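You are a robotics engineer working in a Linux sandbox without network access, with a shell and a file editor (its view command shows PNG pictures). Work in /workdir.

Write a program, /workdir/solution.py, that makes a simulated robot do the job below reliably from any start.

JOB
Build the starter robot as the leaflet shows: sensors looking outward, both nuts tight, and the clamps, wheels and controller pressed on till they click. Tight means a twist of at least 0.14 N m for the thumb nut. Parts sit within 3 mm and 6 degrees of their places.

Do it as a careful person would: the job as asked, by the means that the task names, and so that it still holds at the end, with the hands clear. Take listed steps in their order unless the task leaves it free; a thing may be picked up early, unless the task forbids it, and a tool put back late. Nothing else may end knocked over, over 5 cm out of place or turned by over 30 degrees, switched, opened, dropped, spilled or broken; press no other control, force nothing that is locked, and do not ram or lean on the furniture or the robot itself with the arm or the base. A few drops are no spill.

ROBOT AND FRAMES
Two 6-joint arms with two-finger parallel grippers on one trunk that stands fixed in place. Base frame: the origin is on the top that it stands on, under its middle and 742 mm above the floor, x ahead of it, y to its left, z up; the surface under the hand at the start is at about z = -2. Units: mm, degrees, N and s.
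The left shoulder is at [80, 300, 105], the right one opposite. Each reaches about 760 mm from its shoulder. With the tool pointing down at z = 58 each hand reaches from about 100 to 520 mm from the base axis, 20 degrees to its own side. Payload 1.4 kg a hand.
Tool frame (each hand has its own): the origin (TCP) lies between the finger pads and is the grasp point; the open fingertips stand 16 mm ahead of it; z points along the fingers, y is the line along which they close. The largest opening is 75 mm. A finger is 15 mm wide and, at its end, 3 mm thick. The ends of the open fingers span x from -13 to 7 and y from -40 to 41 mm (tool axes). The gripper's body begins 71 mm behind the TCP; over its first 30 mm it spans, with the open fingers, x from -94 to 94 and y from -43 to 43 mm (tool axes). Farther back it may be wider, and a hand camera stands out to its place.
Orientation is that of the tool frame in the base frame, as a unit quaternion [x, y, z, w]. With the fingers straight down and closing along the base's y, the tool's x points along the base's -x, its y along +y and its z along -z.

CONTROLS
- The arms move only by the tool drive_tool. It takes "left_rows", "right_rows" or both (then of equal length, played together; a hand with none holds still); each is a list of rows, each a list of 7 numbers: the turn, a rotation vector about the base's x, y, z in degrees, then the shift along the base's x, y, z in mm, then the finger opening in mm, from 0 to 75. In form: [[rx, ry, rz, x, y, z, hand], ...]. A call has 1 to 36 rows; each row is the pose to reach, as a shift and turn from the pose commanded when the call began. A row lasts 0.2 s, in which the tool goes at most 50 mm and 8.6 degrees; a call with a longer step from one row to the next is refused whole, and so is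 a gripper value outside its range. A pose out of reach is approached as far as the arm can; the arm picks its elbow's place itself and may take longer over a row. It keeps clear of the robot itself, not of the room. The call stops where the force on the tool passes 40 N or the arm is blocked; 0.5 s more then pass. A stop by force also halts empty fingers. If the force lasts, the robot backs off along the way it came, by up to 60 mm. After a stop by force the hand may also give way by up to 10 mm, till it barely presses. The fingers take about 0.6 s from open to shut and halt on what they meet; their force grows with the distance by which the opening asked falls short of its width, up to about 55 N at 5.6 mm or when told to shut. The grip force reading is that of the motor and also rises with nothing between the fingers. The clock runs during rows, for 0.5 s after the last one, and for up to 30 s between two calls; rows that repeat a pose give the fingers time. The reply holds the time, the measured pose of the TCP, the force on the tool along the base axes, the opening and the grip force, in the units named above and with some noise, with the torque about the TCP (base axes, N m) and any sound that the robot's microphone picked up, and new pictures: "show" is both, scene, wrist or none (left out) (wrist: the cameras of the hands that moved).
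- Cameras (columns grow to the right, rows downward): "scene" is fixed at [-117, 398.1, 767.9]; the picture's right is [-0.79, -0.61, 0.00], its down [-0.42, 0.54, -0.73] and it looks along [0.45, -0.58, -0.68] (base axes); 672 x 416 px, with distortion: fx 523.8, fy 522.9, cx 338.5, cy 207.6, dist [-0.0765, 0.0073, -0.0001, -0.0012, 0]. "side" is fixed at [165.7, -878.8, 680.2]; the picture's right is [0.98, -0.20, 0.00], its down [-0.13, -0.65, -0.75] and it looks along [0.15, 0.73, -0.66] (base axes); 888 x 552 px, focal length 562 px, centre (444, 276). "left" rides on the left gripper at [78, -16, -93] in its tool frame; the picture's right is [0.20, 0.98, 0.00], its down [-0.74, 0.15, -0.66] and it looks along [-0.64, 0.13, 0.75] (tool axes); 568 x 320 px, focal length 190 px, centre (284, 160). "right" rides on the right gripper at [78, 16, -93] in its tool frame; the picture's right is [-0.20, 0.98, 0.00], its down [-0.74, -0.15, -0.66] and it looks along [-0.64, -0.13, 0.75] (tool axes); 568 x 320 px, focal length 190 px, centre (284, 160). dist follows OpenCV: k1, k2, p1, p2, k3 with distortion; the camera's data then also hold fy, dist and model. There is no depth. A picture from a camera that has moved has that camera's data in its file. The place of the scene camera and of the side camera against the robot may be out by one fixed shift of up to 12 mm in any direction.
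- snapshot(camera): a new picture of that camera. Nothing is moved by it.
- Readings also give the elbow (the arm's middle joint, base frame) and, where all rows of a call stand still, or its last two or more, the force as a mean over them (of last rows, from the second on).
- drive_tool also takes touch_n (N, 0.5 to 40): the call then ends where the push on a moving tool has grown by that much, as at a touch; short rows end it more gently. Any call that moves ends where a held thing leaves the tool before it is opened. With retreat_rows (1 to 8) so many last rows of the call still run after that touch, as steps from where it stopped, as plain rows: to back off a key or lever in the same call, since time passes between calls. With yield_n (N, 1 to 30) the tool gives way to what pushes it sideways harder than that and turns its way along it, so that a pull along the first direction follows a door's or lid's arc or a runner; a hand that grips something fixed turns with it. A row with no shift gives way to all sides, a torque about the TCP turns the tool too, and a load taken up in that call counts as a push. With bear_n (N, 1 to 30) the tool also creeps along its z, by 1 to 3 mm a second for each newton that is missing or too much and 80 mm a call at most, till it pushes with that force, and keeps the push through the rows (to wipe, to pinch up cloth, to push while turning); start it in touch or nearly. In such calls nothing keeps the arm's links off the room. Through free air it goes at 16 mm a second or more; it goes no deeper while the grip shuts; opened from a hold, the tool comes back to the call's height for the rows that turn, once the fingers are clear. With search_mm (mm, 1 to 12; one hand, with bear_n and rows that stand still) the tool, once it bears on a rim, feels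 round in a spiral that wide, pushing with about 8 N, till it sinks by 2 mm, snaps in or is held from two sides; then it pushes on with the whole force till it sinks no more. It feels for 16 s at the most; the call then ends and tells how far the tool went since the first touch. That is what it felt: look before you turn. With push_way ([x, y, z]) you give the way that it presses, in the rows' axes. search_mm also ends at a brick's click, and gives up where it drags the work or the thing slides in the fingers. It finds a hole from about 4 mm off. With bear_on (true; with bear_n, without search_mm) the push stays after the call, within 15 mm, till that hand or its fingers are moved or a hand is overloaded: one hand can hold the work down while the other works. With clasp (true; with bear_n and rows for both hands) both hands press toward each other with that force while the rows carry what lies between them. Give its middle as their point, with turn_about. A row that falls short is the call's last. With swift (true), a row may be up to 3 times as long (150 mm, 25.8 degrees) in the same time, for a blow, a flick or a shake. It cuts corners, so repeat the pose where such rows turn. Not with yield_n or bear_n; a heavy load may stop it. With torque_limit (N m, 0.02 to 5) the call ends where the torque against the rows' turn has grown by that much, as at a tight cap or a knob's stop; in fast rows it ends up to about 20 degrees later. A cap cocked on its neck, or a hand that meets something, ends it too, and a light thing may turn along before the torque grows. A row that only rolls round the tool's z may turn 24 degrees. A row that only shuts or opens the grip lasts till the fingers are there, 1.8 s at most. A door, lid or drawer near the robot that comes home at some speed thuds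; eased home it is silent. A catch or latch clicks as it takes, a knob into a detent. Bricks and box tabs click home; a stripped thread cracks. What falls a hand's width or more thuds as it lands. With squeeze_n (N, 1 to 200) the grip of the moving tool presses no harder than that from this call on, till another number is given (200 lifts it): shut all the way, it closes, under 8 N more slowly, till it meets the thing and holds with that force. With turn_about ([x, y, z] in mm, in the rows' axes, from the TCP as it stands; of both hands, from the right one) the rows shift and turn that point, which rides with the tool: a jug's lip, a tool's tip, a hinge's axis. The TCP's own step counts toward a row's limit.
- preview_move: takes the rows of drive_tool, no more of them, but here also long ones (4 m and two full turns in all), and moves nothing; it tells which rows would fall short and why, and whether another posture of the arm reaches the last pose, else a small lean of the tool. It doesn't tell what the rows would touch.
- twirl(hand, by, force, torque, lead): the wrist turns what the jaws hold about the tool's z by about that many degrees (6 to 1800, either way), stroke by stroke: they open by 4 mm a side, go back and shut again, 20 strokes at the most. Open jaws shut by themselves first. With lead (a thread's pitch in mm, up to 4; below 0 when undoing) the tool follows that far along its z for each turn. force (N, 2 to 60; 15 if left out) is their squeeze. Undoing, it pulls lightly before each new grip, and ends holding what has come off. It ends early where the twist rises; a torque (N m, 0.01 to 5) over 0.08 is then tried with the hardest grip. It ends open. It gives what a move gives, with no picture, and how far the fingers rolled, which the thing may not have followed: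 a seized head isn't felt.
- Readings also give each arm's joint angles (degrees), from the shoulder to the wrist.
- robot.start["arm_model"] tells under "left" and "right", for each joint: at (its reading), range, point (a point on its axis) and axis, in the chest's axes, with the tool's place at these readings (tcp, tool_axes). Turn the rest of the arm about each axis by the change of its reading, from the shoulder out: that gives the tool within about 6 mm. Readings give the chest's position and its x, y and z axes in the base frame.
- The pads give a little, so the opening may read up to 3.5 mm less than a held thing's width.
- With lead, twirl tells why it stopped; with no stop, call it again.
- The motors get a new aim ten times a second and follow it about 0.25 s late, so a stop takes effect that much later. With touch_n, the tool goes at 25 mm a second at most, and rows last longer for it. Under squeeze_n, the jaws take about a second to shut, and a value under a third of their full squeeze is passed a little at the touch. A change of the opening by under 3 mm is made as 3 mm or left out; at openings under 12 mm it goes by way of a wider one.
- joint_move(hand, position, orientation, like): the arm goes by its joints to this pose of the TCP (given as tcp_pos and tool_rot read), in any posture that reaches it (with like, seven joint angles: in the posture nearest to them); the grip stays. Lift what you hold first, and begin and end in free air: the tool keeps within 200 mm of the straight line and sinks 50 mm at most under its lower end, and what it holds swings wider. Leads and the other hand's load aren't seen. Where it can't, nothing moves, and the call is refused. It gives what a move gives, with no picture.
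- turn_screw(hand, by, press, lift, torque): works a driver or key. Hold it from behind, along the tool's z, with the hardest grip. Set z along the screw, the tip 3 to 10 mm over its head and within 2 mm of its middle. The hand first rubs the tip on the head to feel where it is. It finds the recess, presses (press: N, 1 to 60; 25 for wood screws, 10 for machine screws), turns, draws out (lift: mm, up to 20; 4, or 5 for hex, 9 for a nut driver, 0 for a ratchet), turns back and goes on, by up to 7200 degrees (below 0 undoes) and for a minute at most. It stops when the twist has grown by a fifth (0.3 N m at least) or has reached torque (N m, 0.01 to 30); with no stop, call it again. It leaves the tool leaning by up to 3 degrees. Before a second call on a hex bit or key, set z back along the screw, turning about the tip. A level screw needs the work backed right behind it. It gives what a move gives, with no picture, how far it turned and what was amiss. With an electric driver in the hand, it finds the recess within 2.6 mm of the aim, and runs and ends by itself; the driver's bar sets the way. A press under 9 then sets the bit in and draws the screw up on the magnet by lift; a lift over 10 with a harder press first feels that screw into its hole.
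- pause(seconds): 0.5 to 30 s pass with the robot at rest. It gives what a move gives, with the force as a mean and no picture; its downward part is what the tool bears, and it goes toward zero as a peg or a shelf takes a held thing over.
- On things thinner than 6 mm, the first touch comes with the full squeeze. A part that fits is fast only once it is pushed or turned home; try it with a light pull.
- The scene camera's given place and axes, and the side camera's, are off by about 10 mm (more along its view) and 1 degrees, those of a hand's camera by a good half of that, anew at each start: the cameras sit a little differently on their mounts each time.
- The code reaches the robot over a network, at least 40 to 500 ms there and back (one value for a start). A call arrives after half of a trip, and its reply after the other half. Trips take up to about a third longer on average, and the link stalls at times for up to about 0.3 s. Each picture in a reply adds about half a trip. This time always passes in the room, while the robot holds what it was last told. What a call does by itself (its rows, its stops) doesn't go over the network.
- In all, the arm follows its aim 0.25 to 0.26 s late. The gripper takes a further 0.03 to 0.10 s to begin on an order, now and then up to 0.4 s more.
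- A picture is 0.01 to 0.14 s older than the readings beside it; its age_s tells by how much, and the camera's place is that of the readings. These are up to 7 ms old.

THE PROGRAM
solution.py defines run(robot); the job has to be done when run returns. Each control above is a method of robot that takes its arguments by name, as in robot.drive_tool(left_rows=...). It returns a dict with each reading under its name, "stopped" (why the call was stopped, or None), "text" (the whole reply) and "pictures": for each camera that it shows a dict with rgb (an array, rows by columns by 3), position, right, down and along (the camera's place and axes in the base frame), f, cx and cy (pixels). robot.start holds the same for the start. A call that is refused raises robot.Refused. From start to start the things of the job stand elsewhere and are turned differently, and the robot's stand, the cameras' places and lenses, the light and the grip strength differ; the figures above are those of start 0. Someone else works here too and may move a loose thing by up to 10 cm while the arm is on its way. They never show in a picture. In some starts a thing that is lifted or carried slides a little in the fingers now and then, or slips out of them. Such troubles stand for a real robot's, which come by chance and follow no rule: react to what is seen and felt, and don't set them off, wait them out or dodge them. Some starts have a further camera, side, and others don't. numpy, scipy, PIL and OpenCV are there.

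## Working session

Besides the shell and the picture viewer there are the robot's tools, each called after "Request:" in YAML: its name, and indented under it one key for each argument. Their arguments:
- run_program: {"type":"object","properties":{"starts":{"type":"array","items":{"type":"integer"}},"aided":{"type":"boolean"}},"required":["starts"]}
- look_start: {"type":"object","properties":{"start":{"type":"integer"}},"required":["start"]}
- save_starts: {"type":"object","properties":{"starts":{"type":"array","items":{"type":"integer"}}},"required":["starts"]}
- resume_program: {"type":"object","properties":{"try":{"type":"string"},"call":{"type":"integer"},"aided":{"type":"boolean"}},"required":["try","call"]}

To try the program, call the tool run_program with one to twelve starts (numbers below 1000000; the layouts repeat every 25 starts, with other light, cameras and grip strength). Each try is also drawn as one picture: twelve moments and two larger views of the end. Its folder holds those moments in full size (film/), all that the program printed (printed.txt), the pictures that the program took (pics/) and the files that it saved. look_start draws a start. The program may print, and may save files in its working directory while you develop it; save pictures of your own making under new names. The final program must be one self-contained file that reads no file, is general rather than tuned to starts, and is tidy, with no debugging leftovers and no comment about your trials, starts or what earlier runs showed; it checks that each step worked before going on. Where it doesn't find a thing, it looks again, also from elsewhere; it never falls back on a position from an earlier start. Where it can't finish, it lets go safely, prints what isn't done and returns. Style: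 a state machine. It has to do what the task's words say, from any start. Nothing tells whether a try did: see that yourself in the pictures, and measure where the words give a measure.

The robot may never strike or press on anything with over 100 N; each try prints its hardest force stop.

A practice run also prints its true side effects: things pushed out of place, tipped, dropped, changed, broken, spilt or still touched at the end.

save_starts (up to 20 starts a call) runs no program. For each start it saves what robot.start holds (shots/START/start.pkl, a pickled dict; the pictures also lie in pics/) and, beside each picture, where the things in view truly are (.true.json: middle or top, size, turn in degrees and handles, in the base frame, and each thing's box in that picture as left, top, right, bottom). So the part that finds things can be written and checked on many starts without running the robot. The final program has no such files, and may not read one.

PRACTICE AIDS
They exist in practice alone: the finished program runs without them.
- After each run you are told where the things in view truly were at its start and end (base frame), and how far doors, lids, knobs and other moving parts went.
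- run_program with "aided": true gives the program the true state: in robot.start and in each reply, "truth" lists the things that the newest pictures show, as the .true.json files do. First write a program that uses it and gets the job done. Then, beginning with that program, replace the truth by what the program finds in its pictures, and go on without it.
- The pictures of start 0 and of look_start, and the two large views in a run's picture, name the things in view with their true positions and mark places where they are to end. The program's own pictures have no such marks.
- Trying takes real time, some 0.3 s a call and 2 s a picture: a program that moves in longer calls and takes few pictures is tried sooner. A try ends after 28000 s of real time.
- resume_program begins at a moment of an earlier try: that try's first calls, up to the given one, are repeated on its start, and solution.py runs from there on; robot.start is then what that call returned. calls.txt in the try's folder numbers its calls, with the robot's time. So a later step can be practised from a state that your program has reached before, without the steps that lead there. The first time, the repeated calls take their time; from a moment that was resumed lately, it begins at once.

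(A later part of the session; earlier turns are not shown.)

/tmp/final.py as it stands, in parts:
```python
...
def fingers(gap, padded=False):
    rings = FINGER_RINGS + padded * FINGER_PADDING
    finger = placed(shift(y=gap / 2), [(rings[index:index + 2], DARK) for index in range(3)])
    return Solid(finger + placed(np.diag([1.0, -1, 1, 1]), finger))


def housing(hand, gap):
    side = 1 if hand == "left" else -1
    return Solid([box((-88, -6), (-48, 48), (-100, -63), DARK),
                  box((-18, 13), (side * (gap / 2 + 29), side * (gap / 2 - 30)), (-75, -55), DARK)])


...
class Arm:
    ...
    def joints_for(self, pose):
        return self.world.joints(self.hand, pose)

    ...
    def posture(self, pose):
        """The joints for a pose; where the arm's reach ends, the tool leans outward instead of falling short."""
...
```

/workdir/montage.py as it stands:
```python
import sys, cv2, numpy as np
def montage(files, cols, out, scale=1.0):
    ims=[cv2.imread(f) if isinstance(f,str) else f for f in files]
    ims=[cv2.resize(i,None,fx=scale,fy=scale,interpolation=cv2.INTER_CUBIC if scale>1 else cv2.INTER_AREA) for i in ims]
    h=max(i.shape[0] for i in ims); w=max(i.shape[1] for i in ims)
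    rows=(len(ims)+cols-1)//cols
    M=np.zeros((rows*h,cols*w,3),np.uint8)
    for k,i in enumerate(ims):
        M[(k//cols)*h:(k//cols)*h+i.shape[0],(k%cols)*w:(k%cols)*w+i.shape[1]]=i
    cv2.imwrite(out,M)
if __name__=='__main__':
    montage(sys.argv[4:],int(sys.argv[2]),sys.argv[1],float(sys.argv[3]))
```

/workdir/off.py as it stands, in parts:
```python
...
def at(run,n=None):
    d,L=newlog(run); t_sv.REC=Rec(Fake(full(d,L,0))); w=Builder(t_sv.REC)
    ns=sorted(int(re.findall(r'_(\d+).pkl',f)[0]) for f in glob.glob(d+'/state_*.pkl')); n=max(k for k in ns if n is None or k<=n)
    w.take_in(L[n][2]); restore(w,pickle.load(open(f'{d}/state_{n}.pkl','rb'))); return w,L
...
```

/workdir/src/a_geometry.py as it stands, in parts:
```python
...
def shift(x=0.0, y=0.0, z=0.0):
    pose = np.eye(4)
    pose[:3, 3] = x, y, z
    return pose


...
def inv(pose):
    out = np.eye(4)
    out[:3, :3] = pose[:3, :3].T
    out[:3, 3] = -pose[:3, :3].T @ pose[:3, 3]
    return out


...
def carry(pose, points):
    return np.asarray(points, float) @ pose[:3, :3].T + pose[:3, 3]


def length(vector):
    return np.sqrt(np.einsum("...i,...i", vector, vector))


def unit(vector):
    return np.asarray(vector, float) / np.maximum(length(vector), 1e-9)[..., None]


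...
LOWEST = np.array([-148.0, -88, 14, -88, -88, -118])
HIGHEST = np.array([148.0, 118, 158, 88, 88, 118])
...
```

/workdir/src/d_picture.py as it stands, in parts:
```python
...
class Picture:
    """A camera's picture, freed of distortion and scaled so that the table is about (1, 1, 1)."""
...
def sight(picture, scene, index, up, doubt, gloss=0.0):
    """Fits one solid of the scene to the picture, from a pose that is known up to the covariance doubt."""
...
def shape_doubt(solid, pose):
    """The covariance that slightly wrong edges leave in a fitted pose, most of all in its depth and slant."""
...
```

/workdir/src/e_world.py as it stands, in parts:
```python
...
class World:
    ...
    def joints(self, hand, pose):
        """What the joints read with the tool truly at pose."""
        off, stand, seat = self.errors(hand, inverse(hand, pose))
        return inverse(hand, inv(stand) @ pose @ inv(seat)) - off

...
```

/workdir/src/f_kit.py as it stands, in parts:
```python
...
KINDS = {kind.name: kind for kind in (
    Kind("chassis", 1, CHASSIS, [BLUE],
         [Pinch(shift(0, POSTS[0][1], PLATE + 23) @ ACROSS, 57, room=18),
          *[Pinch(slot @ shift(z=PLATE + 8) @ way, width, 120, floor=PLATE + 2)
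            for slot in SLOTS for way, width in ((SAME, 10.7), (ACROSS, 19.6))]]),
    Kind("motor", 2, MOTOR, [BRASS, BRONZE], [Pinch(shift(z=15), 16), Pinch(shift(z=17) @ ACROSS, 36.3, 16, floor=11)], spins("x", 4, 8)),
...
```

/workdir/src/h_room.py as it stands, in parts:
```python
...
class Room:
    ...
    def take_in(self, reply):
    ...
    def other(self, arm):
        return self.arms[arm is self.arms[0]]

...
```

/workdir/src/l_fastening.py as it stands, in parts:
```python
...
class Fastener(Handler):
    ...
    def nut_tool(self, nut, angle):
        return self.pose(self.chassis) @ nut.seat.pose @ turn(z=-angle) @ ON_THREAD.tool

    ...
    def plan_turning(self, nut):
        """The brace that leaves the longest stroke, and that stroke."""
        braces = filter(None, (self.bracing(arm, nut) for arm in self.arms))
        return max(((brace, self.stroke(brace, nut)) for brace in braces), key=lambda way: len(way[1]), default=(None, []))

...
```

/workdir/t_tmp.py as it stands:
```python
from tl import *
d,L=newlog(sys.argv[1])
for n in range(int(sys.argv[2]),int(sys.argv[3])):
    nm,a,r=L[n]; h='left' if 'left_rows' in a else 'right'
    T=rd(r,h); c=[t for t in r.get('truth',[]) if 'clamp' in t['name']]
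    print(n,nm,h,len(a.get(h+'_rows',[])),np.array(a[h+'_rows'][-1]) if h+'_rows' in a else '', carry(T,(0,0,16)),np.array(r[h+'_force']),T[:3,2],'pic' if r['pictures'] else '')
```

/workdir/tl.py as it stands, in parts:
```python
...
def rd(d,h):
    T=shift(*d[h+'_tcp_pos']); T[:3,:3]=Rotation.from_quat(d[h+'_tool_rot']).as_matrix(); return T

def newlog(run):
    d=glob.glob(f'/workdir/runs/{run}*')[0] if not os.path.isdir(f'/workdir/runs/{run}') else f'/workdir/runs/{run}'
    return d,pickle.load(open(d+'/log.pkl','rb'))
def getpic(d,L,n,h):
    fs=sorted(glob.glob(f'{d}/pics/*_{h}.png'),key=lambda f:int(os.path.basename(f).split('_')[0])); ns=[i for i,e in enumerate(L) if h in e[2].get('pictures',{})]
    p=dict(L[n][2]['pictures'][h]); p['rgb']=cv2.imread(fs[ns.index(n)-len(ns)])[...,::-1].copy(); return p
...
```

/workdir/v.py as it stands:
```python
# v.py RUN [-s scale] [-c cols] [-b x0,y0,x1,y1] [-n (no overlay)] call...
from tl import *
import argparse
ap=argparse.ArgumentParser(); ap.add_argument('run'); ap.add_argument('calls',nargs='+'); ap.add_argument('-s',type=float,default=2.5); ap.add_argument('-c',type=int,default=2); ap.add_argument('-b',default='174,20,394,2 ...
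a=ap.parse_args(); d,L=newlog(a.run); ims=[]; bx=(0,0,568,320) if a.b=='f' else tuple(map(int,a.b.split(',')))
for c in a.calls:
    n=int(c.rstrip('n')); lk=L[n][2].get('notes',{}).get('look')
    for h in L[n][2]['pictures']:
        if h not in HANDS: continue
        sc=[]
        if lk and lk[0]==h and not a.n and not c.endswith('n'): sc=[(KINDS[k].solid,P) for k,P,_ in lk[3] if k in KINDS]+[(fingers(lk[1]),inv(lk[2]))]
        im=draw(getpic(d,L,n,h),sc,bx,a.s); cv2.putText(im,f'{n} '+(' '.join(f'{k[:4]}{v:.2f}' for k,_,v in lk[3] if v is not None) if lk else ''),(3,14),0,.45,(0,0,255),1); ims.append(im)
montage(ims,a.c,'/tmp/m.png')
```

View /tmp/m.png

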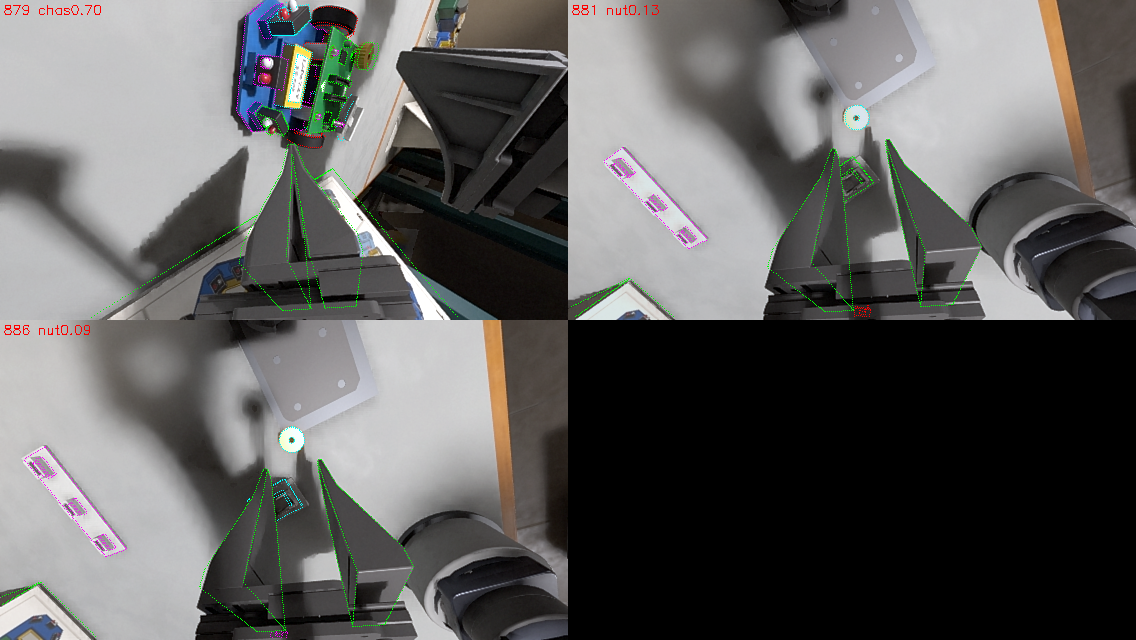

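```bash
cd /workdir && cat t_meet.py | head -30; cat src/ib_survey.py
```

```text
from tl import *
ok=[];bad=[]
def feats(h,q):
    P=link_points(h,q); T=forward(h,q); H=carry(T,HAND_POINTS)
    wide=carry(T,np.mgrid[-94:95:47,-43:44:43,-101:-70:30].reshape(3,-1).T)
    return length(P[:,:2]-(-5,0)).min(), FIXTURES.distance(H,99), length(H[:,:2]-BASE[h][:2]).min(), length(wide[:,:2]-BASE[h][:2]).min(), q[2]
for d in sorted(glob.glob('runs/04[0-5]_*')):
    try: L=pickle.load(open(d+'/log.pkl','rb'))
    except Exception: continue
    seen=[]
    for n,(nm,a,r) in enumerate(L):
        h=next((h for h in HANDS if h+'_rows' in a),None)
        if not h or 'text' not in r: continue
        q=inverse(h,rd(r,h))
        if 'meet the robot' in r['text']:
            if all(np.abs(q-s).max()>6 for s in seen): seen.append(q); bad.append((d[5:],n,np.round(feats(h,q)),np.round(a[h+'_rows'][-1][3:6]),np.round(r[h+'_force'])))
        elif length(np.array(r[h+'_tcp_pos'])[:2]-BASE[h][:2])<190 or r[h+'_tcp_pos'][0]<130: ok.append(feats(h,q))
ok=np.array(ok)
print('mast',sorted(int(b[2][0]) for b in bad if b[2][0]<110))
for b in bad:
    if b[2][0]>=110: print(*b)
print(np.sort(ok[:,0])[[0,3,10,20,40,80]],np.sort(ok[:,1])[[0,3,10,20,40,80]],np.sort(ok[:,2])[[0,3,10,20,40,80,160]],np.sort(ok[:,3])[[0,3,10,20,40,80,160]])
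# ------------------------------------------------------------------ looking over the table

CELLS = np.mgrid[-90:900:25, -750:751:25, 10:11].reshape(3, -1).T.astype(float)
NARROW = 14.0
CLEAR_FIND, LEAFLET_FOUND = 0.38, 150


def stated_camera(data):
    pose = shift(*data["position"])
    pose[:3, :3] = Rotation.from_matrix(np.c_[data["right"], data["down"], data["along"]]).as_matrix()
    return pose


def around(point, width):
    """A bell of height 1 over the cells of the table."""
    return np.exp(-0.5 * (length(CELLS[:, :2] - point[:2]) / width) ** 2)


class Surveyor(Watcher):
    def __init__(self, robot):
        super().__init__(robot)
        self.leaflet, self.unseen, self.fitted, self.used = None, np.ones(len(CELLS)), [], []
        self.odd, self.shown = np.zeros((2, len(CELLS)))
        self.views = [(arm, arm.joints, self.picture(arm, robot.start)) for arm in self.arms]

    def middle(self, thing):
        return carry(self.pose(thing), thing.kind.solid.middle)

    def all_of(self, kind):
        return [thing for thing in self.things if thing.kind is kind]

    def loose(self, thing):
        return bool(thing.kind.colours) and not thing.seat and not self.holder(thing)

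    def forget(self, thing):
        """Drops what is known of a thing and of what is fitted on it, and draws the next looks to where it was."""
        self.unseen += 3 * around(self.middle(thing), 70)
        gone = [thing] + self.fitted * (thing.kind is KINDS["chassis"])
        self.things = [other for other in self.things if other not in gone]

    def unexplained(self):
        """For each cell of the table, how much of it doesn't look bare though no known thing is near."""
        outlines = np.vstack([carry(self.pose(thing), thing.kind.skeleton) for thing in self.things if not self.holder(thing)])
        return self.odd / (self.shown + 0.3) * (KDTree(outlines[:, :2]).query(CELLS[:, :2])[0] > 25)

    def hand_views(self):
        return [(picture, self.world.tool(arm.hand, joints) @ arm.mount) for arm, joints, picture in self.views]

    def locate_leaflet(self):
        """Finds the leaflet in the first pictures, or else with the arms tucked in and turned to and fro."""
        fixed = [data for camera, data in self.robot.start["pictures"].items() if camera not in HANDS]
        for swing in (None, 0, 35, -35, 70):
            for arm in self.arms * (swing is not None):
                goal = folded(self.views[HANDS.index(arm.hand)][1][0] + max(swing, 0) * INWARD[arm.hand], roll=swing)
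                reply = self.follow(arm, postures_between(arm.hand, arm.joints, goal, 30), NARROW, show="both")
                self.views.append((arm, arm.joints, self.picture(arm, reply)))
                fixed[0] = reply["pictures"]["scene"]
            pose, score = find_leaflet([(Picture(data), stated_camera(data)) for data in fixed] + self.hand_views())
            if score > LEAFLET_FOUND:
                self.leaflet, self.leeway = self.add(KINDS["leaflet"], SAME, pose, 0), 45
                return
        raise Trouble("the leaflet was not found")

    def crowding(self, arm, postures):
        """How near to the leaflet, and to the walls behind it, an arm comes on its way through these postures."""
        links = [carry(inv(self.pose(self.leaflet)), link_points(arm.hand, joints)[7:]) for joints in postures]
        nearness = 130 - np.array([(LEAFLET.distance(points, 130), SURROUNDINGS.distance(points, 130)) for points in links])
        return nearness[:, 0].max() ** 3 / 60 + nearness[-1] @ nearness[-1] + 8 * abs(postures[-1][0] - arm.joints[0])

    def leave_leaflet(self, arm):
        """Takes a hand that starts near the leaflet straight away from its side or its face, and draws the arm in."""
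        if self.clearance(arm, arm.tool, arm.gap, self.obstacles()) < 10:
            leaflet = self.pose(self.leaflet)
            along, back, _ = carry(inv(leaflet), arm.tool[:3, 3])
            away = leaflet[:3, :3] @ ((55 * np.sign(along), -8, 0) if back > 20 else (0, -50, 0))
            arm.move(shift(*away) @ arm.tool, 12, opening=NARROW)
            ways = [postures_between(arm.hand, arm.joints, folded(arm.joints[0] + swing, fold), 25)
                    for swing in range(-30, 31, 10) for fold in (DRAWN_IN, TUCKED)]
            self.follow(arm, min(ways, key=lambda postures: self.crowding(arm, postures)))

    def leaflet_shown(self, picture, camera):
        """How much of the leaflet's print a hand's camera has before it, above the fingers."""
        view = inv(camera) @ self.pose(self.leaflet) @ turn(x=60)
        points = carry(view, np.mgrid[-200:201:40, 20:300:40, 0:1].reshape(3, -1).T)
        shown = (points[:, 2] > 20) & picture.holds(picture.project(points)) & (points[:, 1] < np.abs(points[:, 0]))
        return shown @ np.clip(-unit(points) @ view[:3, 2], 0, 0.5)

    def refine_leaflet(self, leeway):
        """Fits the leaflet to the best views of it; from then on the arms give it this leeway."""
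        views = sorted(self.hand_views(), key=lambda view: -self.leaflet_shown(*view))
        pose, score = find_leaflet(views[:10], self.pose(self.leaflet))
        if score > LEAFLET_FOUND:
            self.world.put(self.leaflet.place, pose, 0)
            self.leeway = min(self.leeway, leeway)
        log("leaflet", pose[:2, 3], round(yaw_of(pose)), round(score))

    def kit_area(self, points):
        """How likely a part is to lie at these points: the kit is spread in front of the leaflet and beside it."""
        along, back, _ = np.moveaxis(carry(inv(self.pose(self.leaflet)), points), -1, 0)
        return (np.clip((590 - np.abs(along)) / 170, 0, 1) * np.clip((560 + back) / 160, 0, 1) *
                (back < np.where(np.abs(along) < 200, 20, 170)))

    def sharpness(self, arm, tool):
        """For each cell of the table, how well the hand's camera shows it from this pose, from 0 to 1."""
        picture, view, hand = self.views[HANDS.index(arm.hand)][2], inv(tool @ arm.mount), inv(arm.mount)
        points = carry(view, CELLS)
        seen = (points[:, 2] > 20) & picture.holds(picture.project(points), 22) & (length(points) < FARTHEST + 40)
        scene = [(fingers(NARROW + 10), hand), (fingers(0), hand), (housing(arm.hand, NARROW), hand), (FIXTURES, view),
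                 (LEAFLET, view @ self.pose(self.leaflet))]
        seen[seen] = render(scene, points[seen] / points[seen, 2:], np.zeros(3))[0] < 0
        return seen * np.clip((FARTHEST + 40 - length(points)) / 150, 0, 1)

    def viewpoints(self):
        """The poses from which the table can be looked at, each with its arm and what it shows of the table and of the leaflet."""
        found, obstacles = [], self.obstacles()
        stances = [(reach, 105, 0, roll) for reach in (170, 250, 330, 410) for roll in (-100, -50, 0, 50, 100)]
        stances += [(reach, height, tilt, roll) for reach, height, tilt in ((490, 105, -15), (580, 105, -35))
                    for roll in (-80, -35, 0, 35, 80)]
        for arm, swing, (reach, height, tilt, roll) in itertools.product(self.arms, range(-75, 106, 15), stances):
            tool = (shift(*BASE[arm.hand][:2], height) @ turn(z=swing * INWARD[arm.hand]) @ shift(reach) @
                    turn(y=tilt) @ DOWN @ turn(z=roll))
            if (self.kit_area(tool[:3, 3]) > 0 and joint_room(arm.joints_for(tool)) > 2 and
                    self.clearance(arm, tool, NARROW, obstacles) > 12):
                found.append((arm, tool, np.r_[self.sharpness(arm, tool), self.leaflet_shown(self.views[0][2], tool @ arm.mount)]))
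        return found

    def likely_rests(self, kind):
        """Parts lie as they were laid out till one is upset; none is on a stand once all its stands are empty."""
        stands = self.all_of(KINDS.get(kind.name + " stand"))
        return kind.rests[len(stands) >= kind.count:] if kind in self.upset else [SAME]

    def lenience(self, kind):
        """By what factor an upset part may look less like itself, the longer it gives trouble."""
        return 1 + 0.12 * min(self.setbacks, 4) * (kind in self.upset)

    def spot(self, arm, picture):
        """The clear finds of a picture, no two at one place, and the kinds looked for; doubtful ones draw the next looks."""
        chassis = KINDS["chassis"]
        built = [thing for thing in self.things if thing.seat or self.holder(thing) or thing is self.leaflet]
        built += self.all_of(chassis) * any(thing.seat for thing in built)
        robot = [(FIXTURES, inv(arm.camera)), (HAND.solid, inv(arm.camera) @ self.other(arm).tool)]
        view = Overhead(picture, arm.camera, self.world.table, self.scene(arm, built) + robot, self.kit_area)
        kinds = [kind for kind in KINDS.values() if kind.colours and sum(thing.kind is kind for thing in built) < kind.count]
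        if self.fitted and chassis in kinds:
            finds = [replace(find, kind=chassis, support=find.support * (1 + len(self.fitted) / 60))
                     for find in view.finds(assembly(*[thing.seat for thing in self.fitted]), [SAME])]
            kinds = [chassis]
        else:
            finds = [replace(find, support=find.support * self.lenience(kind), hue=find.hue + 2 * self.lenience(kind) - 2)
                     for kind in kinds for find in view.finds(kind, self.likely_rests(kind))]
        clear = []
        for find in sorted(finds, key=lambda find: -find.score - find.support - min(find.kind.solid.radius, 30) / 100):
            if any(length(unit(find.middle) * length(other.middle) - other.middle) <
                   0.75 * max(find.kind.solid.radius, min(other.kind.solid.radius, 45)) for other in clear):
                continue
            if find.support > CLEAR_FIND and find.shown > 0.7 and find.hue > 0:
                clear.append(find)
            elif find.support > 0.3 and find.hue > 0.3 and len(self.all_of(find.kind)) < find.kind.count:
                self.unseen *= 1 + 3 * around(carry(arm.camera, find.middle), 20)
        return clear, view, kinds

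    def surprise(self, arm, find, thing):
        """The slopes, weight and size of the turn and shift from where a thing is expected to a find."""
        middle, found = self.middle(thing), arm.camera @ find.pose
        slopes = self.world.slopes(arm.hand, arm.joints, thing.place, shift(*middle))[2:]
        sight_line, period = np.r_[0, unit(carry(arm.camera, find.middle) - arm.camera[:3, 3])], thing.kind.period(find.rest)
        yaw = (yaw_of(found @ inv(self.pose(thing))) + period / 2) % period - period / 2
        alike = find.rest is thing.offset and abs(yaw) < 30
        weight = np.diag([alike * (period > 45) / 7 ** 2, *[1 / 2.5 ** 2] * 3]) - np.outer(sight_line, sight_line) / 2.51 ** 2
        return slopes, weight, np.r_[yaw, carry(arm.camera, find.middle) - middle], alike

    def oddness(self, arm, find, thing):
        slopes, weight, miss, _ = self.surprise(arm, find, thing)
        return miss @ np.linalg.solve(np.eye(4) + weight @ slopes @ self.world.cov @ slopes.T, weight @ miss)

    def credit(self, arm, find, thing):
        """Learns from a find that shows this thing."""
        slopes, weight, miss, alike = self.surprise(arm, find, thing)
        self.world.learn(slopes, weight, weight @ miss)
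        worth = np.clip((find.support - 0.3) / 0.15, 0, 1.5) * min(250 / length(find.middle), 1) ** 2
        thing.belief, thing.lead = min(thing.belief + worth, 2.3), min(thing.lead + (1 if alike else -1) * find.lead * worth, 0.3)
        if thing.lead < 0:
            thing.offset, thing.lead = find.rest, -thing.lead
            self.world.put(thing.place, arm.camera @ find.pose @ inv(find.rest), (3, 3, 7))

    def scan(self, arm, reply):
        """Takes in the parts that the picture of a reply shows, and doubts those that it should show and doesn't."""
        picture = self.picture(arm, reply)
        self.views.append((arm, arm.joints, picture))
        self.unseen *= 1 - 0.8 * self.sharpness(arm, arm.tool)
        finds, view, kinds = self.spot(arm, picture)
        self.odd, self.shown = view.clutter(CELLS) + (self.odd, self.shown)
        missed = [thing for thing in self.things if self.loose(thing) and thing.kind in kinds]
        while finds:
            pairs = [(self.oddness(arm, find, thing), find, thing) for find in finds for thing in missed if thing.kind is find.kind]
            _, find, thing = min(pairs + [(20, finds[0], None)], key=lambda pair: pair[0])
            finds.remove(find)
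            missed = [other for other in missed if other is not thing]
            self.credit(arm, find, thing or self.add(find.kind, find.rest, arm.camera @ find.pose, (200, 200, 40)))
        for thing in missed:
            thing.belief -= 0.7 * view.shows(carry(inv(arm.camera), self.middle(thing)))
        self.weed(missed)

    def weed(self, missed):
        """Forgets things that are disbelieved, one too many of their kind, or a piece of a larger one."""
        for kind in KINDS.values():
            ranked = sorted(self.all_of(kind), key=lambda thing: -thing.belief - 9 * (not self.loose(thing)) + 0.1 * (thing in missed))
            larger = [other for other in self.things if other.kind.solid.radius > kind.solid.radius + 5 and other.belief > 1]
            for index, thing in enumerate(ranked):
                within = any(other.kind.solid.distance(carry(inv(self.pose(other)), [self.middle(thing)]), 9) < 3 and
                             (other not in missed or thing in missed) for other in larger)
                if self.loose(thing) and (thing.belief < 0 or within or (index >= kind.count and ranked[kind.count - 1].sure)):
                    self.things.remove(thing)

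    def lacking(self, kinds):
        return [kind for kind in kinds if sum(thing.sure for thing in self.all_of(kind)) < kind.count]

    def at_hand(self, kind):
        """Whether a loose part of this kind is known for sure."""
        return any(thing.sure and self.loose(thing) for thing in self.all_of(kind))

    def unused(self, tool):
        """Whether the table has not been looked at from about this pose lately."""
        return all(length(apart(tool, old)) > 30 for old in self.used[-70:])

    def survey(self, kinds, looks, enough=lambda: False):
        """Looks from one place after another till all parts of these kinds are known for sure, or enough is."""
        for count in range(looks):
            if not self.lacking(kinds) or enough():
                break
            if self.leeway and count in (3, 6, 10):
                self.refine_leaflet(60 / count)
            if count in (0, 3, 6, 10):
                viewpoints = self.viewpoints()
            interest = self.unseen * self.kit_area(CELLS) * np.maximum(40 * self.unexplained() - 5, 1)
            interest *= any(len(self.all_of(kind)) < kind.count for kind in kinds)
            interest += sum(4 * around(self.middle(thing), 15) for thing in self.things if thing.kind in kinds and not thing.sure)
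            interest = np.r_[interest, 3 * (self.leeway > 30)]
            arm, tool, _ = max(viewpoints, key=lambda view: view[2] @ interest * self.unused(view[1]))
            self.used.append(tool)
            with contextlib.suppress(Trouble):
                self.scan(arm, self.travel(arm, arm.joints_for(tool), None if arm.held else NARROW, show="wrist"))
```

```bash
cd /workdir && cat src/d_picture.py; sed -n '/^def render/,$p' src/b_solids.py; grep -n "^NUT" -A3 src/c_shapes.py; python3 d.py 064_start120 900 1010 | cut -c1-210 | head -24
```

```text
# ------------------------------------------------------------------ matching solids with a picture

OPPONENT = np.array([[1 / 3, 1 / 3, 1 / 3], [1, -1, 0], [0.5, 0.5, -1]], np.float32)


def tones(colours):
    """Log brightness, red against green and yellow against blue."""
    return np.log(colours + 0.06) @ OPPONENT.T


class Picture:
    """A camera's picture, freed of distortion and scaled so that the table is about (1, 1, 1)."""

    def __init__(self, data):
        some = data["rgb"][::3, ::3].reshape(-1, 3).astype(float)
        pale = some[np.argsort(2 * some.min(1) - some.max(1))[len(some) * 3 // 5:]]
        white = np.maximum(np.median(pale, 0), 20)
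        self.rgb = (data["rgb"] / white).astype(np.float32)
        self.f, self.centre = data["f"], np.array([data["cx"], data["cy"]]) - 0.5
        if "dist" in data:
            lens = np.array([[self.f, 0, self.centre[0]], [0, self.f, self.centre[1]], [0, 0, 1]])
            self.rgb = cv2.undistort(self.rgb, lens, np.array(data["dist"], float))
        self.size = np.array(self.rgb.shape[1::-1])

    def project(self, points):
        return points[..., :2] / np.maximum(points[..., 2:], 1e-3) * self.f + self.centre

    def rays(self, pixels):
        return np.c_[(pixels - self.centre) / self.f, np.ones(len(pixels))]

    def holds(self, pixels, margin=2):
        return ((pixels > margin) & (pixels < self.size - 1 - margin)).all(-1)

    def sample(self, pixels):
        return cv2.remap(self.rgb, pixels.astype(np.float32), None, cv2.INTER_CUBIC, borderMode=cv2.BORDER_REPLICATE)


def render(scene, rays, up):
    """What the rays meet among (solid, pose) pairs: its index or -1, its depth and its shaded colour."""
    nearest, owner, colour = np.full(len(rays), 1e-4), np.full(len(rays), -1), np.ones((len(rays), 3))
    for index, (solid, pose) in enumerate(scene):
        nearness, faces = solid.cast(pose, rays)
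        hit = np.flatnonzero(nearness > nearest)
        light = 0.62 + solid.normals[faces[hit]] @ (pose[:3, :3].T @ (0.28 * up - (0, 0, 0.13)))
        nearest[hit], owner[hit], colour[hit] = nearness[hit], index, solid.colours[faces[hit]] * light[:, None]
    return owner, 1 / nearest, colour


class Match:
    """The edges that one solid of a scene should show, and the edges that the picture has near them."""

    PITCH = 0.5

    def __init__(self, picture, scene, index, up, reach, gloss=0.0):
        solid, pose = scene[index]
        self.picture, self.reach = picture, reach
        edges, shares = solid.outline(pose, 2 / picture.f)
        points = solid.on_edges(edges, shares)
        seen = carry(pose, points)
        pixels = picture.project(seen)
        along = unit(picture.project(carry(pose, solid.on_edges(edges, shares + 0.01))) - pixels)
        across = along[:, ::-1] * (1, -1)
        owner, depth, colour = render(scene, picture.rays(np.vstack([pixels + k * across for k in (-0.05, 0.05, -0.9, 0.9)])), up)
        glared = tones(np.minimum(colour + gloss * (owner == index)[:, None], 1.5)).reshape(4, -1, 3)
        owner, depth, colour = owner.reshape(4, -1), depth.reshape(4, -1), tones(colour).reshape(4, -1, 3)
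        contrast, glare = (colour[3] - colour[2]) * (1, 2, 2), (glared[3] - glared[2]) * (1, 2, 2)
        hidden = ((depth[2:] < seen[:, 2] - 4) & (owner[2:] != index)).any(0) | (depth[:2].min(0) < seen[:, 2] - 0.8)
        keep = ~hidden & picture.holds(pixels) & (length(contrast) > 0.1) & (length(colour[1] - colour[0]) > 0.05)
        self.count = int(keep.sum())
        self.points, self.pixels, self.across = points[keep], pixels[keep], across[keep]
        self.offsets, self.strengths = np.zeros((self.count, 1)), np.zeros((self.count, 1))
        self.trust = np.clip(length(contrast[keep]) / 0.8, 0.3, 1)
        if self.count:
            self.find_edges(along[keep], contrast[keep], glare[keep])

    def find_edges(self, along, contrast, glare):
        """The strongest steps of colour across each edge point, weighed by their likeness to those expected, with or without glare."""
        steps = np.arange(-self.reach - 2, self.reach + 2.1, self.PITCH)
        line = self.pixels[:, None] + steps[:, None] * self.across[:, None]
        profile = np.maximum(sum(self.picture.sample(line + k * along[:, None]) for k in (-1, 0, 1)) / 3, 0)
        slope = length(profile[:, 4:-2] - profile[:, 2:-4])
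        tone = tones(profile)
        change = (tone[:, 7:-1] - tone[:, 1:-7]) * (1, 2, 2)
        before, here, after = slope[:, :-2], slope[:, 1:-1], slope[:, 2:]
        clear = (here / (0.03 + 0.05 * profile[:, 4:-4].mean(2))) ** 2
        agreement = np.max([share * (change * unit(step)[:, None]).sum(2) / np.maximum(length(change), 0.4 * length(step)[:, None] + 1e-6)
                            for share, step in ((1, contrast), (0.9, glare))], 0)
        doubt = np.clip(0.6 - 0.8 * length(contrast)[:, None], 0.03, 1)
        strength = clear / (1 + clear) * (doubt + (1 - doubt) * np.clip(agreement, 0, 1) ** 2)
        strength *= (here > before) & (here >= after)
        strength *= here / np.maximum(ndimage.maximum_filter1d(here * (strength > 0.3), 11, axis=1), here + 1e-6)
        places = steps[4:-4] + self.PITCH * (after - before) / np.maximum(2 * (2 * here - before - after), 1e-6)
        best = np.argsort(-strength, axis=1)[:, :2 + int(self.reach) // 2]
        self.offsets = np.clip(np.take_along_axis(places, best, 1), -self.reach, self.reach)
        self.strengths = np.take_along_axis(strength, best, 1)

    def moved(self, pose):
        """How far across itself each edge point lies with the solid at pose, and how that follows the pose."""
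        seen = carry(pose, self.points)
        moves = ((self.picture.project(seen) - self.pixels) * self.across).sum(1)
        pull = np.c_[self.across, -(self.across * seen[:, :2]).sum(1) / seen[:, 2]] * (self.picture.f / seen[:, 2:])
        pull = pull @ pose[:3, :3]
        return moves, np.c_[np.cross(self.points, pull) * RAD, pull]

    def pull(self, pose, blur):
        """The normal equations (6 x 6 and 6) for a step of the pose, in its own frame, toward the edges."""
        moves, slopes = self.moved(pose)
        misses = self.offsets - moves[:, None]
        shares = self.strengths * np.exp(-0.5 * (misses / blur) ** 2)
        shares *= (self.trust / (shares.sum(1) + 0.15) / (0.7 + blur ** 2))[:, None]
        return (slopes.T * shares.sum(1)) @ slopes, slopes.T @ (shares * misses).sum(1)

    def votes(self, moves, blur):
        """The summed support for each row of moves of the edge points."""
        steps = np.arange(-self.reach - 1, self.reach + 1.1, self.PITCH)
        table = (self.strengths[:, None] * np.exp(-0.5 * ((self.offsets[:, None] - steps[:, None]) / blur) ** 2)).max(2)
        table[:, [0, -1]] = 0
        cells = np.clip(np.rint((moves - steps[0]) / self.PITCH).astype(int), 0, len(steps) - 1)
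        return table[np.arange(self.count), cells] @ self.trust

    def support(self, pose, blur=0.8):
        """The share of the edges that the picture bears out with the solid at pose: of all, and in the weakest direction."""
        misses = self.offsets - self.moved(pose)[0][:, None]
        borne = (self.strengths * np.exp(-0.5 * (misses / blur) ** 2)).max(1) * self.trust
        facing = np.cos(np.arctan2(*self.across.T) - np.arange(0, 180, 15)[:, None] * RAD) ** 4
        return borne.sum() / (self.trust.sum() + 1), (facing @ borne / (facing @ self.trust + 0.3)).min()


@dataclass
class Sighting:
    """A solid's pose in a camera, the share of its edges that was seen, and normal equations for a step from the guess."""
    pose: np.ndarray
    support: float = 0.0
    weakest: float = 0.0
    count: int = 0
    weight: np.ndarray = None
    pull: np.ndarray = None

    def step(self, solid, doubt):
        """The likeliest step from a guess with this covariance; next to nothing is made of the solid's apparent size."""
        return doubt @ np.linalg.solve(np.eye(6) + self.weight @ (doubt + 8 * shape_doubt(solid, self.pose)), self.pull)


def sight(picture, scene, index, up, doubt, gloss=0.0):
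    """Fits one solid of the scene to the picture, from a pose that is known up to the covariance doubt."""
    scene = list(scene)
    solid, guess = scene[index]
    pose, firmness = guess, np.linalg.inv(doubt + np.eye(6) * 1e-4)
    middle = carry(pose, solid.middle)
    slide = picture.f / middle[2] * np.c_[np.eye(2), -middle[:2] / middle[2]] @ pose[:3, :3] @ restep(shift(*solid.middle))[3:]
    scatter = slide @ doubt @ slide.T + np.eye(2) * 0.1
    stages = [(5, (1.8, 1.4, 1.1)), (3, (0.9, 0.7, 0.6, 0.6))]
    if np.trace(scatter) > 2:
        reach = int(min(3 * np.sqrt(np.trace(scatter)) + 2, 30))
        match = Match(picture, scene, index, up, reach, gloss)
        if match.count < 8:
            return Sighting(pose)
        moves = np.mgrid[-reach:reach + 1:1.3, -reach:reach + 1:1.3].reshape(2, -1).T
        blur = np.clip(np.sqrt(np.trace(doubt[:3, :3])) * RAD * solid.radius * picture.f / middle[2], 1.2, 3)
        oddness = (moves @ np.linalg.inv(scatter) * moves).sum(1)
        move = moves[(match.votes(moves @ match.across.T, blur) / (1 + oddness / 30)).argmax()]
        pose = pose @ to_pose(doubt @ slide.T @ np.linalg.solve(scatter, move))
        stages = [(9, (3.5, 3, 2.5))] * int(blur > 1.5) + stages
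    for reach, blurs in stages:
        scene[index] = solid, pose
        match = Match(picture, scene, index, up, reach, gloss)
        if match.count < 8:
            return Sighting(pose)
        for blur in blurs:
            weight, pull = match.pull(pose, blur)
            pose = pose @ to_pose(np.linalg.solve(weight + firmness, pull + firmness @ to_step(inv(pose) @ guess)))
    weight, pull = match.pull(pose, 0.6)
    soften = np.linalg.inv(np.eye(6) + weight @ shape_doubt(solid, pose))
    return Sighting(pose, *match.support(pose), match.count, soften @ weight, soften @ (pull + weight @ to_step(inv(guess) @ pose)))


def shape_doubt(solid, pose):
    """The covariance that slightly wrong edges leave in a fitted pose, most of all in its depth and slant."""
    ray, share = solid.middle - inv(pose)[:3, 3], 0.6 / np.median(solid.high - solid.low)
    along, about, doubt = np.outer(unit(ray), unit(ray)), restep(shift(*-solid.middle)), np.zeros((6, 6))
    doubt[:3, :3] = (share ** 2 * (np.eye(3) - along) + (0.2 / solid.radius) ** 2 * along) / RAD ** 2
    doubt[3:, 3:] = 0.1 ** 2 * np.eye(3) + share ** 2 * np.outer(ray, ray)
    return about @ doubt @ about.T


43:NUT = Solid([rod(0, 0, 5.8, (0, 5.6), BRONZE), rod(0, 0, 11, (5.6, 15), BRASS, 20), rod(0, 0, 2.5, (15, 15.02), BLACK, 12),
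44-             rod(0, 0, 5.6, (-0.02, 0), GOLD), rod(0, 0, 2.9, (-0.04, -0.02), BLACK, 12)])
45-CONTROLLER = Solid([box((-10.5, 10.5), (-19, 19), (8.3, 9.9), NAVY), box((-7, 7), (-13, 5.1), (9.9, 18.8), STEEL),
46-                    box((-4, 4), (13.7, 19.5), (9.9, 12.9), WHITE),
907 above [ 0.5 -0.6 -0.3 1.6 0.8 12.4] T[334, 43, 16]-168/0 [ 2 1 12]/2 
908 in [0.1 0.1 0.2 0.2 0.3 5.6] [0.7 1.2 0.6] T[334, 43, 16]-169/0 [0 0 5]/0 
909 in [-0.2 0.3 0.3 0.5 0.5 5. ] [1. 0.8 3.7] T[334, 43, 16]-169/0 [0 0 5]/0 
911 release 10.0 0.2 
912 fitted nut False 5.6 0.57 T[334, 43, 16]-169/0 [0 0 5]/0 
912 brace ('left', 23) 80 
928 TROUBLE Trouble('the right arm did not arrive') [('fasten', 2761), ('screw_down', 2599), ('straddle', 2129), ('travel', 1144)] 
930 brace ('left', 26) 80 
947 TROUBLE Trouble('the right arm did not arrive') [('fasten', 2761), ('screw_down', 2599), ('straddle', 2129), ('travel', 1144)] 
949 brace ('left', 29) 80 
966 TROUBLE Trouble('the right arm did not arrive') [('fasten', 2761), ('screw_down', 2599), ('straddle', 2129), ('travel', 1144)] 
968 brace ('left', 24) 80 
982 TROUBLE Trouble('the right arm did not arrive') [('fasten', 2761), ('screw_down', 2599), ('straddle', 2129), ('travel', 1144)] 
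984 brace ('left', 33) 72 
984 TROUBLE Awkward('the two hands have no room at the nut') [('fasten', 2761), ('screw_down', 2593)] 
986 slide right [ 0. 0. 0. 15. -45. 0.] 1 0 3 6 
997 release 4.699999999999999 0.2 
999 brace ('left', 21) 64 
```

```bash
cd /workdir && cat > t_gl.py <<'E'
from tl import *
kind=sys.argv[2]
for d in sorted(glob.glob('runs/'+sys.argv[1])):
    run=d[5:]; d,L=newlog(run); out=[]
    for n,(nm,a,r) in enumerate(L):
        lk=r.get('notes',{}).get('look')
        if not lk: continue
        near=[(k,P,s) for k,P,s in lk[3] if length(P[:3,3])<300 and P[2,3]>30]
        for i,(k,P,s) in enumerate(near):
            if k!=kind or not s or length(P[:3,3])>220: continue
            pic=Picture(getpic(d,L,n,lk[0])); sc=[(KINDS[k].solid,P) for k,P,_ in near]+[(fingers(lk[1]),inv(lk[2])),(housing(lk[0],lk[1]),inv(lk[2]))]
            up=(rd(r,lk[0])@lk[2])[2,:3]
            ss=[sight(pic,sc,i,up,np.diag([.5,.5,4,2,2,1])+shape_doubt(*sc[i]),g) for g in (.6,1.3)]
            out.append((n,s,ss[0].support,ss[1].support,length(np.cross(unit(P[:3,3]),carry(ss[0].pose,sc[i][0].middle)-carry(ss[1].pose,sc[i][0].middle)))))
    o=np.array(out)
    if len(o): print(run,len(o),np.median(o[:,2:],0),np.percentile(o[:,4],95).round(2),*[f'{b[0]:.0f}:{b[2]:.2f}>{b[3]:.2f}' for b in o if abs(b[2]-b[3])>.1 or b[2]<.3][:12],flush=True)
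E
python3 t_gl.py '064*' nut | cut -c1-260; python3 t_tmp.py 064_start120 921 930 | cut -c1-170; python3 v.py 064_start113 -s 1 -c 2 -b f 916 929
```

```text
064_start113 58 [0.52 0.51 0.01] 0.08
064_start114 21 [0.57 0.56 0.02] 0.15
064_start115 230 [0.55 0.56 0.02] 0.15 129:0.44>0.56 130:0.45>0.56 143:0.25>0.44 204:0.50>0.62 205:0.41>0.56 206:0.39>0.57 207:0.46>0.61 208:0.46>0.60 209:0.39>0.57 210:0.39>0.58 211:0.42>0.61 215:0.43>0.64
064_start116 46 [0.53 0.52 0.01] 0.04
064_start117 51 [0.52 0.5  0.04] 0.18 137:0.24>0.36 621:0.24>0.24
064_start118 52 [0.56 0.53 0.02] 0.31 895:0.25>0.44 906:0.31>0.45 909:0.23>0.46 915:0.31>0.44 922:0.27>0.45
064_start119 149 [0.57 0.57 0.02] 0.14 643:0.45>0.55
064_start120 79 [0.53 0.56 0.02] 0.08 285:0.46>0.57 286:0.45>0.56
064_start121 189 [0.59 0.57 0.02] 0.25 490:0.64>0.75 784:0.01>0.03 808:0.30>0.32
064_start122 59 [0.53 0.52 0.02] 0.09 690:0.28>0.29 691:0.30>0.30 692:0.27>0.27
064_start123 77 [0.52 0.53 0.03] 1.29 574:0.10>0.39 575:0.11>0.42 577:0.14>0.44 580:0.13>0.42 583:0.13>0.47 881:0.12>0.39 886:0.17>0.46 892:0.09>0.45 896:0.16>0.42 900:0.17>0.42 906:0.17>0.37 914:0.12>0.38
064_start125 73 [0.57 0.55 0.03] 0.17
921 drive_tool left 1 [-0.16 -0.07 -0.06 -0.49 -0.5   1.14  0.  ] [304.85  57.61   7.66] [ 0.2 -1.2 -0.5] [ 0.52 -0.15 -0.84] 
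922 drive_tool left 14 [  8.66  16.06  -0.72 -50.53  40.73 -56.11   0.  ] [298.16  60.42   0.55] [-1.  0. 18.] [ 0.49 -0.14 -0.86] 
923 drive_tool right 36 [ 12.53 -32.42  87.74 141.72 282.69 121.82  33.  ] [340.01 -10.7  213.38] [0.9 0.  0.2] [ 0.22  0.29 -0.93] 
924 drive_tool right 8 [ -10.95    9.46    0.02   37.56   44.6  -122.46   33.  ] [387.51  44.73  91.1 ] [-2.  -1.7 -1.9] [ 0.11  0.16 -0.98] pic
925 drive_tool right 4 [-1.65  0.65 -0.1  -6.53 -4.39  1.78 33.  ] [386.31  47.25  92.82] [-0.5 -2.1 -2.3] [ 0.12  0.16 -0.98] pic
926 drive_tool right 3 [-0.35 -0.02 -0.26 -0.8  -1.37 -0.14 33.  ] [385.68  46.4   91.81] [-0.8  0.6 -0.5] [ 0.12  0.16 -0.98] pic
927 drive_tool right 2 [-0.14 -0.22  0.17  0.   -0.36  0.71 33.  ] [386.67  46.83  93.42] [-1.1 -1.6 -2.6] [ 0.13  0.15 -0.98] pic
928 drive_tool right 2 [ 0.12  0.51 -0.05 -0.84 -0.73 -0.75 33.  ] [384.12  45.72  90.59] [-2.4 -2.5 -2.8] [ 0.12  0.15 -0.98] pic
929 joint_move right 0  [384.7   45.04  90.29] [ 0.7  0.3 -0.8] [ 0.12  0.15 -0.98] 
```

View /tmp/m.png

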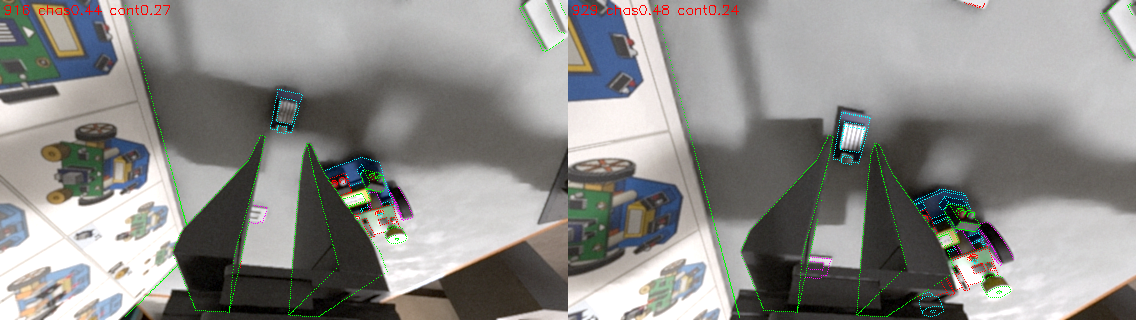

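```bash
cd /workdir && cat > t_tmp2.py <<'E'
from off import *
w,L=at('064_start120',912); nut=[t for t in w.fitted if not t.home][0]
brace,angles=w.plan_turning(nut); a=w.other(brace.arm); print(angles,LOWEST,HIGHEST)
for an in (angles[0],angles[-1]):
  for back in (0,11,15,22,30,50):
    T=w.nut_tool(nut,an)@shift(z=-back); print(an,back,a.joints_for(T).round(),a.posture(T).round())
w.take_in(L[928][2]); print(a.joints.round())
E
python3 t_tmp2.py | cut -c1-200; sed -n '/^def inverse/,/^def postures_between/p' src/a_geometry.py; sed -n '/def joints/,+12p' src/e_world.py;  python3 d.py 064_start125 630 645 | cut -c1-200; for r in 117 119; do grep -B6 -A3 "missed the nut" runs/064_start$r/dbg.txt | cut -c1-150; done
```

```text
[104 112 120 128 136 144 152 160 168 176] [-148.  -88.   14.  -88.  -88. -118.] [148. 118. 158.  88.  88. 118.]
104 0 [ 50.  45.  57.  72.  -0. -38.] [ 50.  45.  57.  72.  -0. -38.]
104 11 [ 50.  45.  54.  75.  -0. -38.] [ 50.  45.  54.  75.  -0. -38.]
104 15 [ 50.  45.  53.  76.  -0. -38.] [ 50.  45.  53.  76.  -0. -38.]
104 22 [ 50.  46.  51.  78.  -0. -38.] [ 50.  46.  51.  78.  -0. -38.]
104 30 [ 50.  46.  48.  80.  -0. -38.] [ 50.  46.  48.  80.  -0. -38.]
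104 50 [ 50.  48.  40.  86.  -0. -39.] [ 50.  46.  43.  84.  -0. -38.]
176 0 [44. 45. 57. 72.  1. 28.] [44. 45. 57. 72.  1. 28.]
176 11 [44. 45. 54. 74.  1. 28.] [44. 45. 54. 74.  1. 28.]
176 15 [44. 46. 53. 75.  1. 28.] [44. 46. 53. 75.  1. 28.]
176 22 [44. 46. 51. 77.  1. 28.] [44. 46. 51. 77.  1. 28.]
176 30 [44. 46. 48. 79.  1. 28.] [44. 46. 48. 79.  1. 28.]
176 50 [44. 48. 40. 86.  1. 28.] [44. 48. 40. 86.  1. 28.]
[ 50.  48.  41.  81.  -0. -39.]
def inverse(hand, pose):
    """The joint angles for one or many tool poses; beyond the reach the elbow's angle falls under its range."""
    x, y, z = np.moveaxis(pose[..., :3, 3] - pose[..., :3, :3] @ FLANGE - BASE[hand], -1, 0)
    swing = np.arctan2(y, x)
    cos, sin = np.cos(swing)[..., None], np.sin(swing)[..., None]
    ahead, aside = cos * pose[..., 0, :3] + sin * pose[..., 1, :3], cos * pose[..., 1, :3] - sin * pose[..., 0, :3]
    pitch = np.arctan2(ahead[..., 2], pose[..., 2, 2]) % (2 * np.pi)
    side = -np.arcsin(np.clip(aside[..., 2], -1, 1))
    roll = np.arctan2(aside[..., 0], aside[..., 1])
    out = np.hypot(x, y) - LINKS[1][0] - LINKS[4][2] * np.sin(pitch)
    up = z - LINKS[4][2] * np.cos(pitch)
    upper, fore = LINKS[2][2], np.hypot(LINKS[3][0], LINKS[3][2])
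    cosine = (out ** 2 + up ** 2 - upper ** 2 - fore ** 2) / (2 * upper * fore)
    bend = np.arccos(np.clip(cosine, -1, 1))
    shoulder = np.arctan2(out, up) - np.arctan2(fore * np.sin(bend), upper + fore * np.cos(bend))
    elbow = bend - np.arctan2(LINKS[3][0], LINKS[3][2]) - np.maximum(cosine - 1, 0)
    return np.stack([swing, shoulder, elbow, pitch - shoulder - elbow, side, roll], -1) / RAD


def gravity_torques(frames):
    """Roughly what the arm's weight puts on each joint, in N m."""
    masses = ((1, 1.3, (frames[1][:3, 3] + frames[2][:3, 3]) / 2), (2, 1.0, (frames[2][:3, 3] + frames[3][:3, 3]) / 2),
              (3, 0.8, frames[4][:3, 3]), (5, 0.8, carry(frames[5], (10, 0, 70))))
    torques = np.zeros(6)
    for index, (frame, axis) in enumerate(zip(frames, AXES)):
        moment = sum(mass * (place - frame[:3, 3]) for link, mass, place in masses if link >= index)
        torques[index] = 0.00981 * (moment[0] * frame[1, axis] - moment[1] * frame[0, axis])
    return torques


def joint_room(joints):
    """How many degrees the joint nearest to its end has left."""
    return np.minimum(joints - LOWEST, HIGHEST - joints).min(-1)


def postures_between(hand, start, goal, pace):
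    def joints(self, hand, pose):
        """What the joints read with the tool truly at pose."""
        off, stand, seat = self.errors(hand, inverse(hand, pose))
        return inverse(hand, inv(stand) @ pose @ inv(seat)) - off

    def slopes(self, hand, joints, place, pose):
        """How the state steps a thing at pose, which rides on place, against the tool."""
        slopes, first = np.zeros((6, len(self.state))), FIRST[hand]
        frames = joint_frames(hand, joints + self.errors(hand, joints)[0])
        axes = -np.array([restep(inv(frame) @ pose)[:, axis] for frame, axis in zip(frames, AXES)]).T
        slopes[:, first + OFFSETS], slopes[:, first + SAG] = axes, axes * (gravity_torques(frames) - USUAL_TORQUES)
        slopes[:, first + STAND] = -restep(shift(*-BASE[hand]) @ pose)
        slopes[:, first + SEATING] = slopes[:, first + DRIFT] = -restep(inv(frames[-1]) @ pose)
631 release 4.699999999999999 0.1 
633 brace ('right', 19) 64 
640 > left hand out of reach, approached as far as the arm can: row 18 (row 18: the arm would meet the other arm; short by 5.0 mm and 1.0 degrees) 
640 TROUBLE Trouble('the left arm did not arrive') [('fasten', 2761), ('screw_down', 2599), ('straddle', 2129), ('travel', 1144)] 
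642 brace ('right', 21) 40 
642 TROUBLE Awkward('the two hands have no room at the nut') [('fasten', 2761), ('screw_down', 2593)] 
644 slide left [ 0. 0. 15. -120. 105. 0.] 4 0 4 6 
979   twist 5 0.05
985      T[326, 159, 23]9/0 -
991   twist 5 0.05500000000000001
997      T[325, 158, 23]10/0 -
1005   twist 7 0.175
1014      T[324, 158, 23]11/0 -
1016 TROUBLE Trouble('the fingers missed the nut') [('fasten', 2761), ('screw_down', 2604), ('twist', 2564)]
1020 brace ('right', 43) 48
1020 TROUBLE Awkward('the two hands have no room at the nut') [('fasten', 2761), ('screw_down', 2593)]
1022 slide left [  0.   0. -15.   0. -15.  -0.] 0 1 2 5
952   twist 1 0.025
958      T[315, 35, 23]-7/0 -
960   twist 1 0.015
966      T[314, 34, 23]-5/0 -
968   twist 1 0.025
976      T[313, 33, 23]-4/0 -
978 TROUBLE Trouble('the fingers missed the nut') [('fasten', 2761), ('screw_down', 2604), ('twist', 2564)]
982 brace ('right', 15) 88
998   twist 1 0.015
1002      T[314, 33, 24]-5/2 -
```

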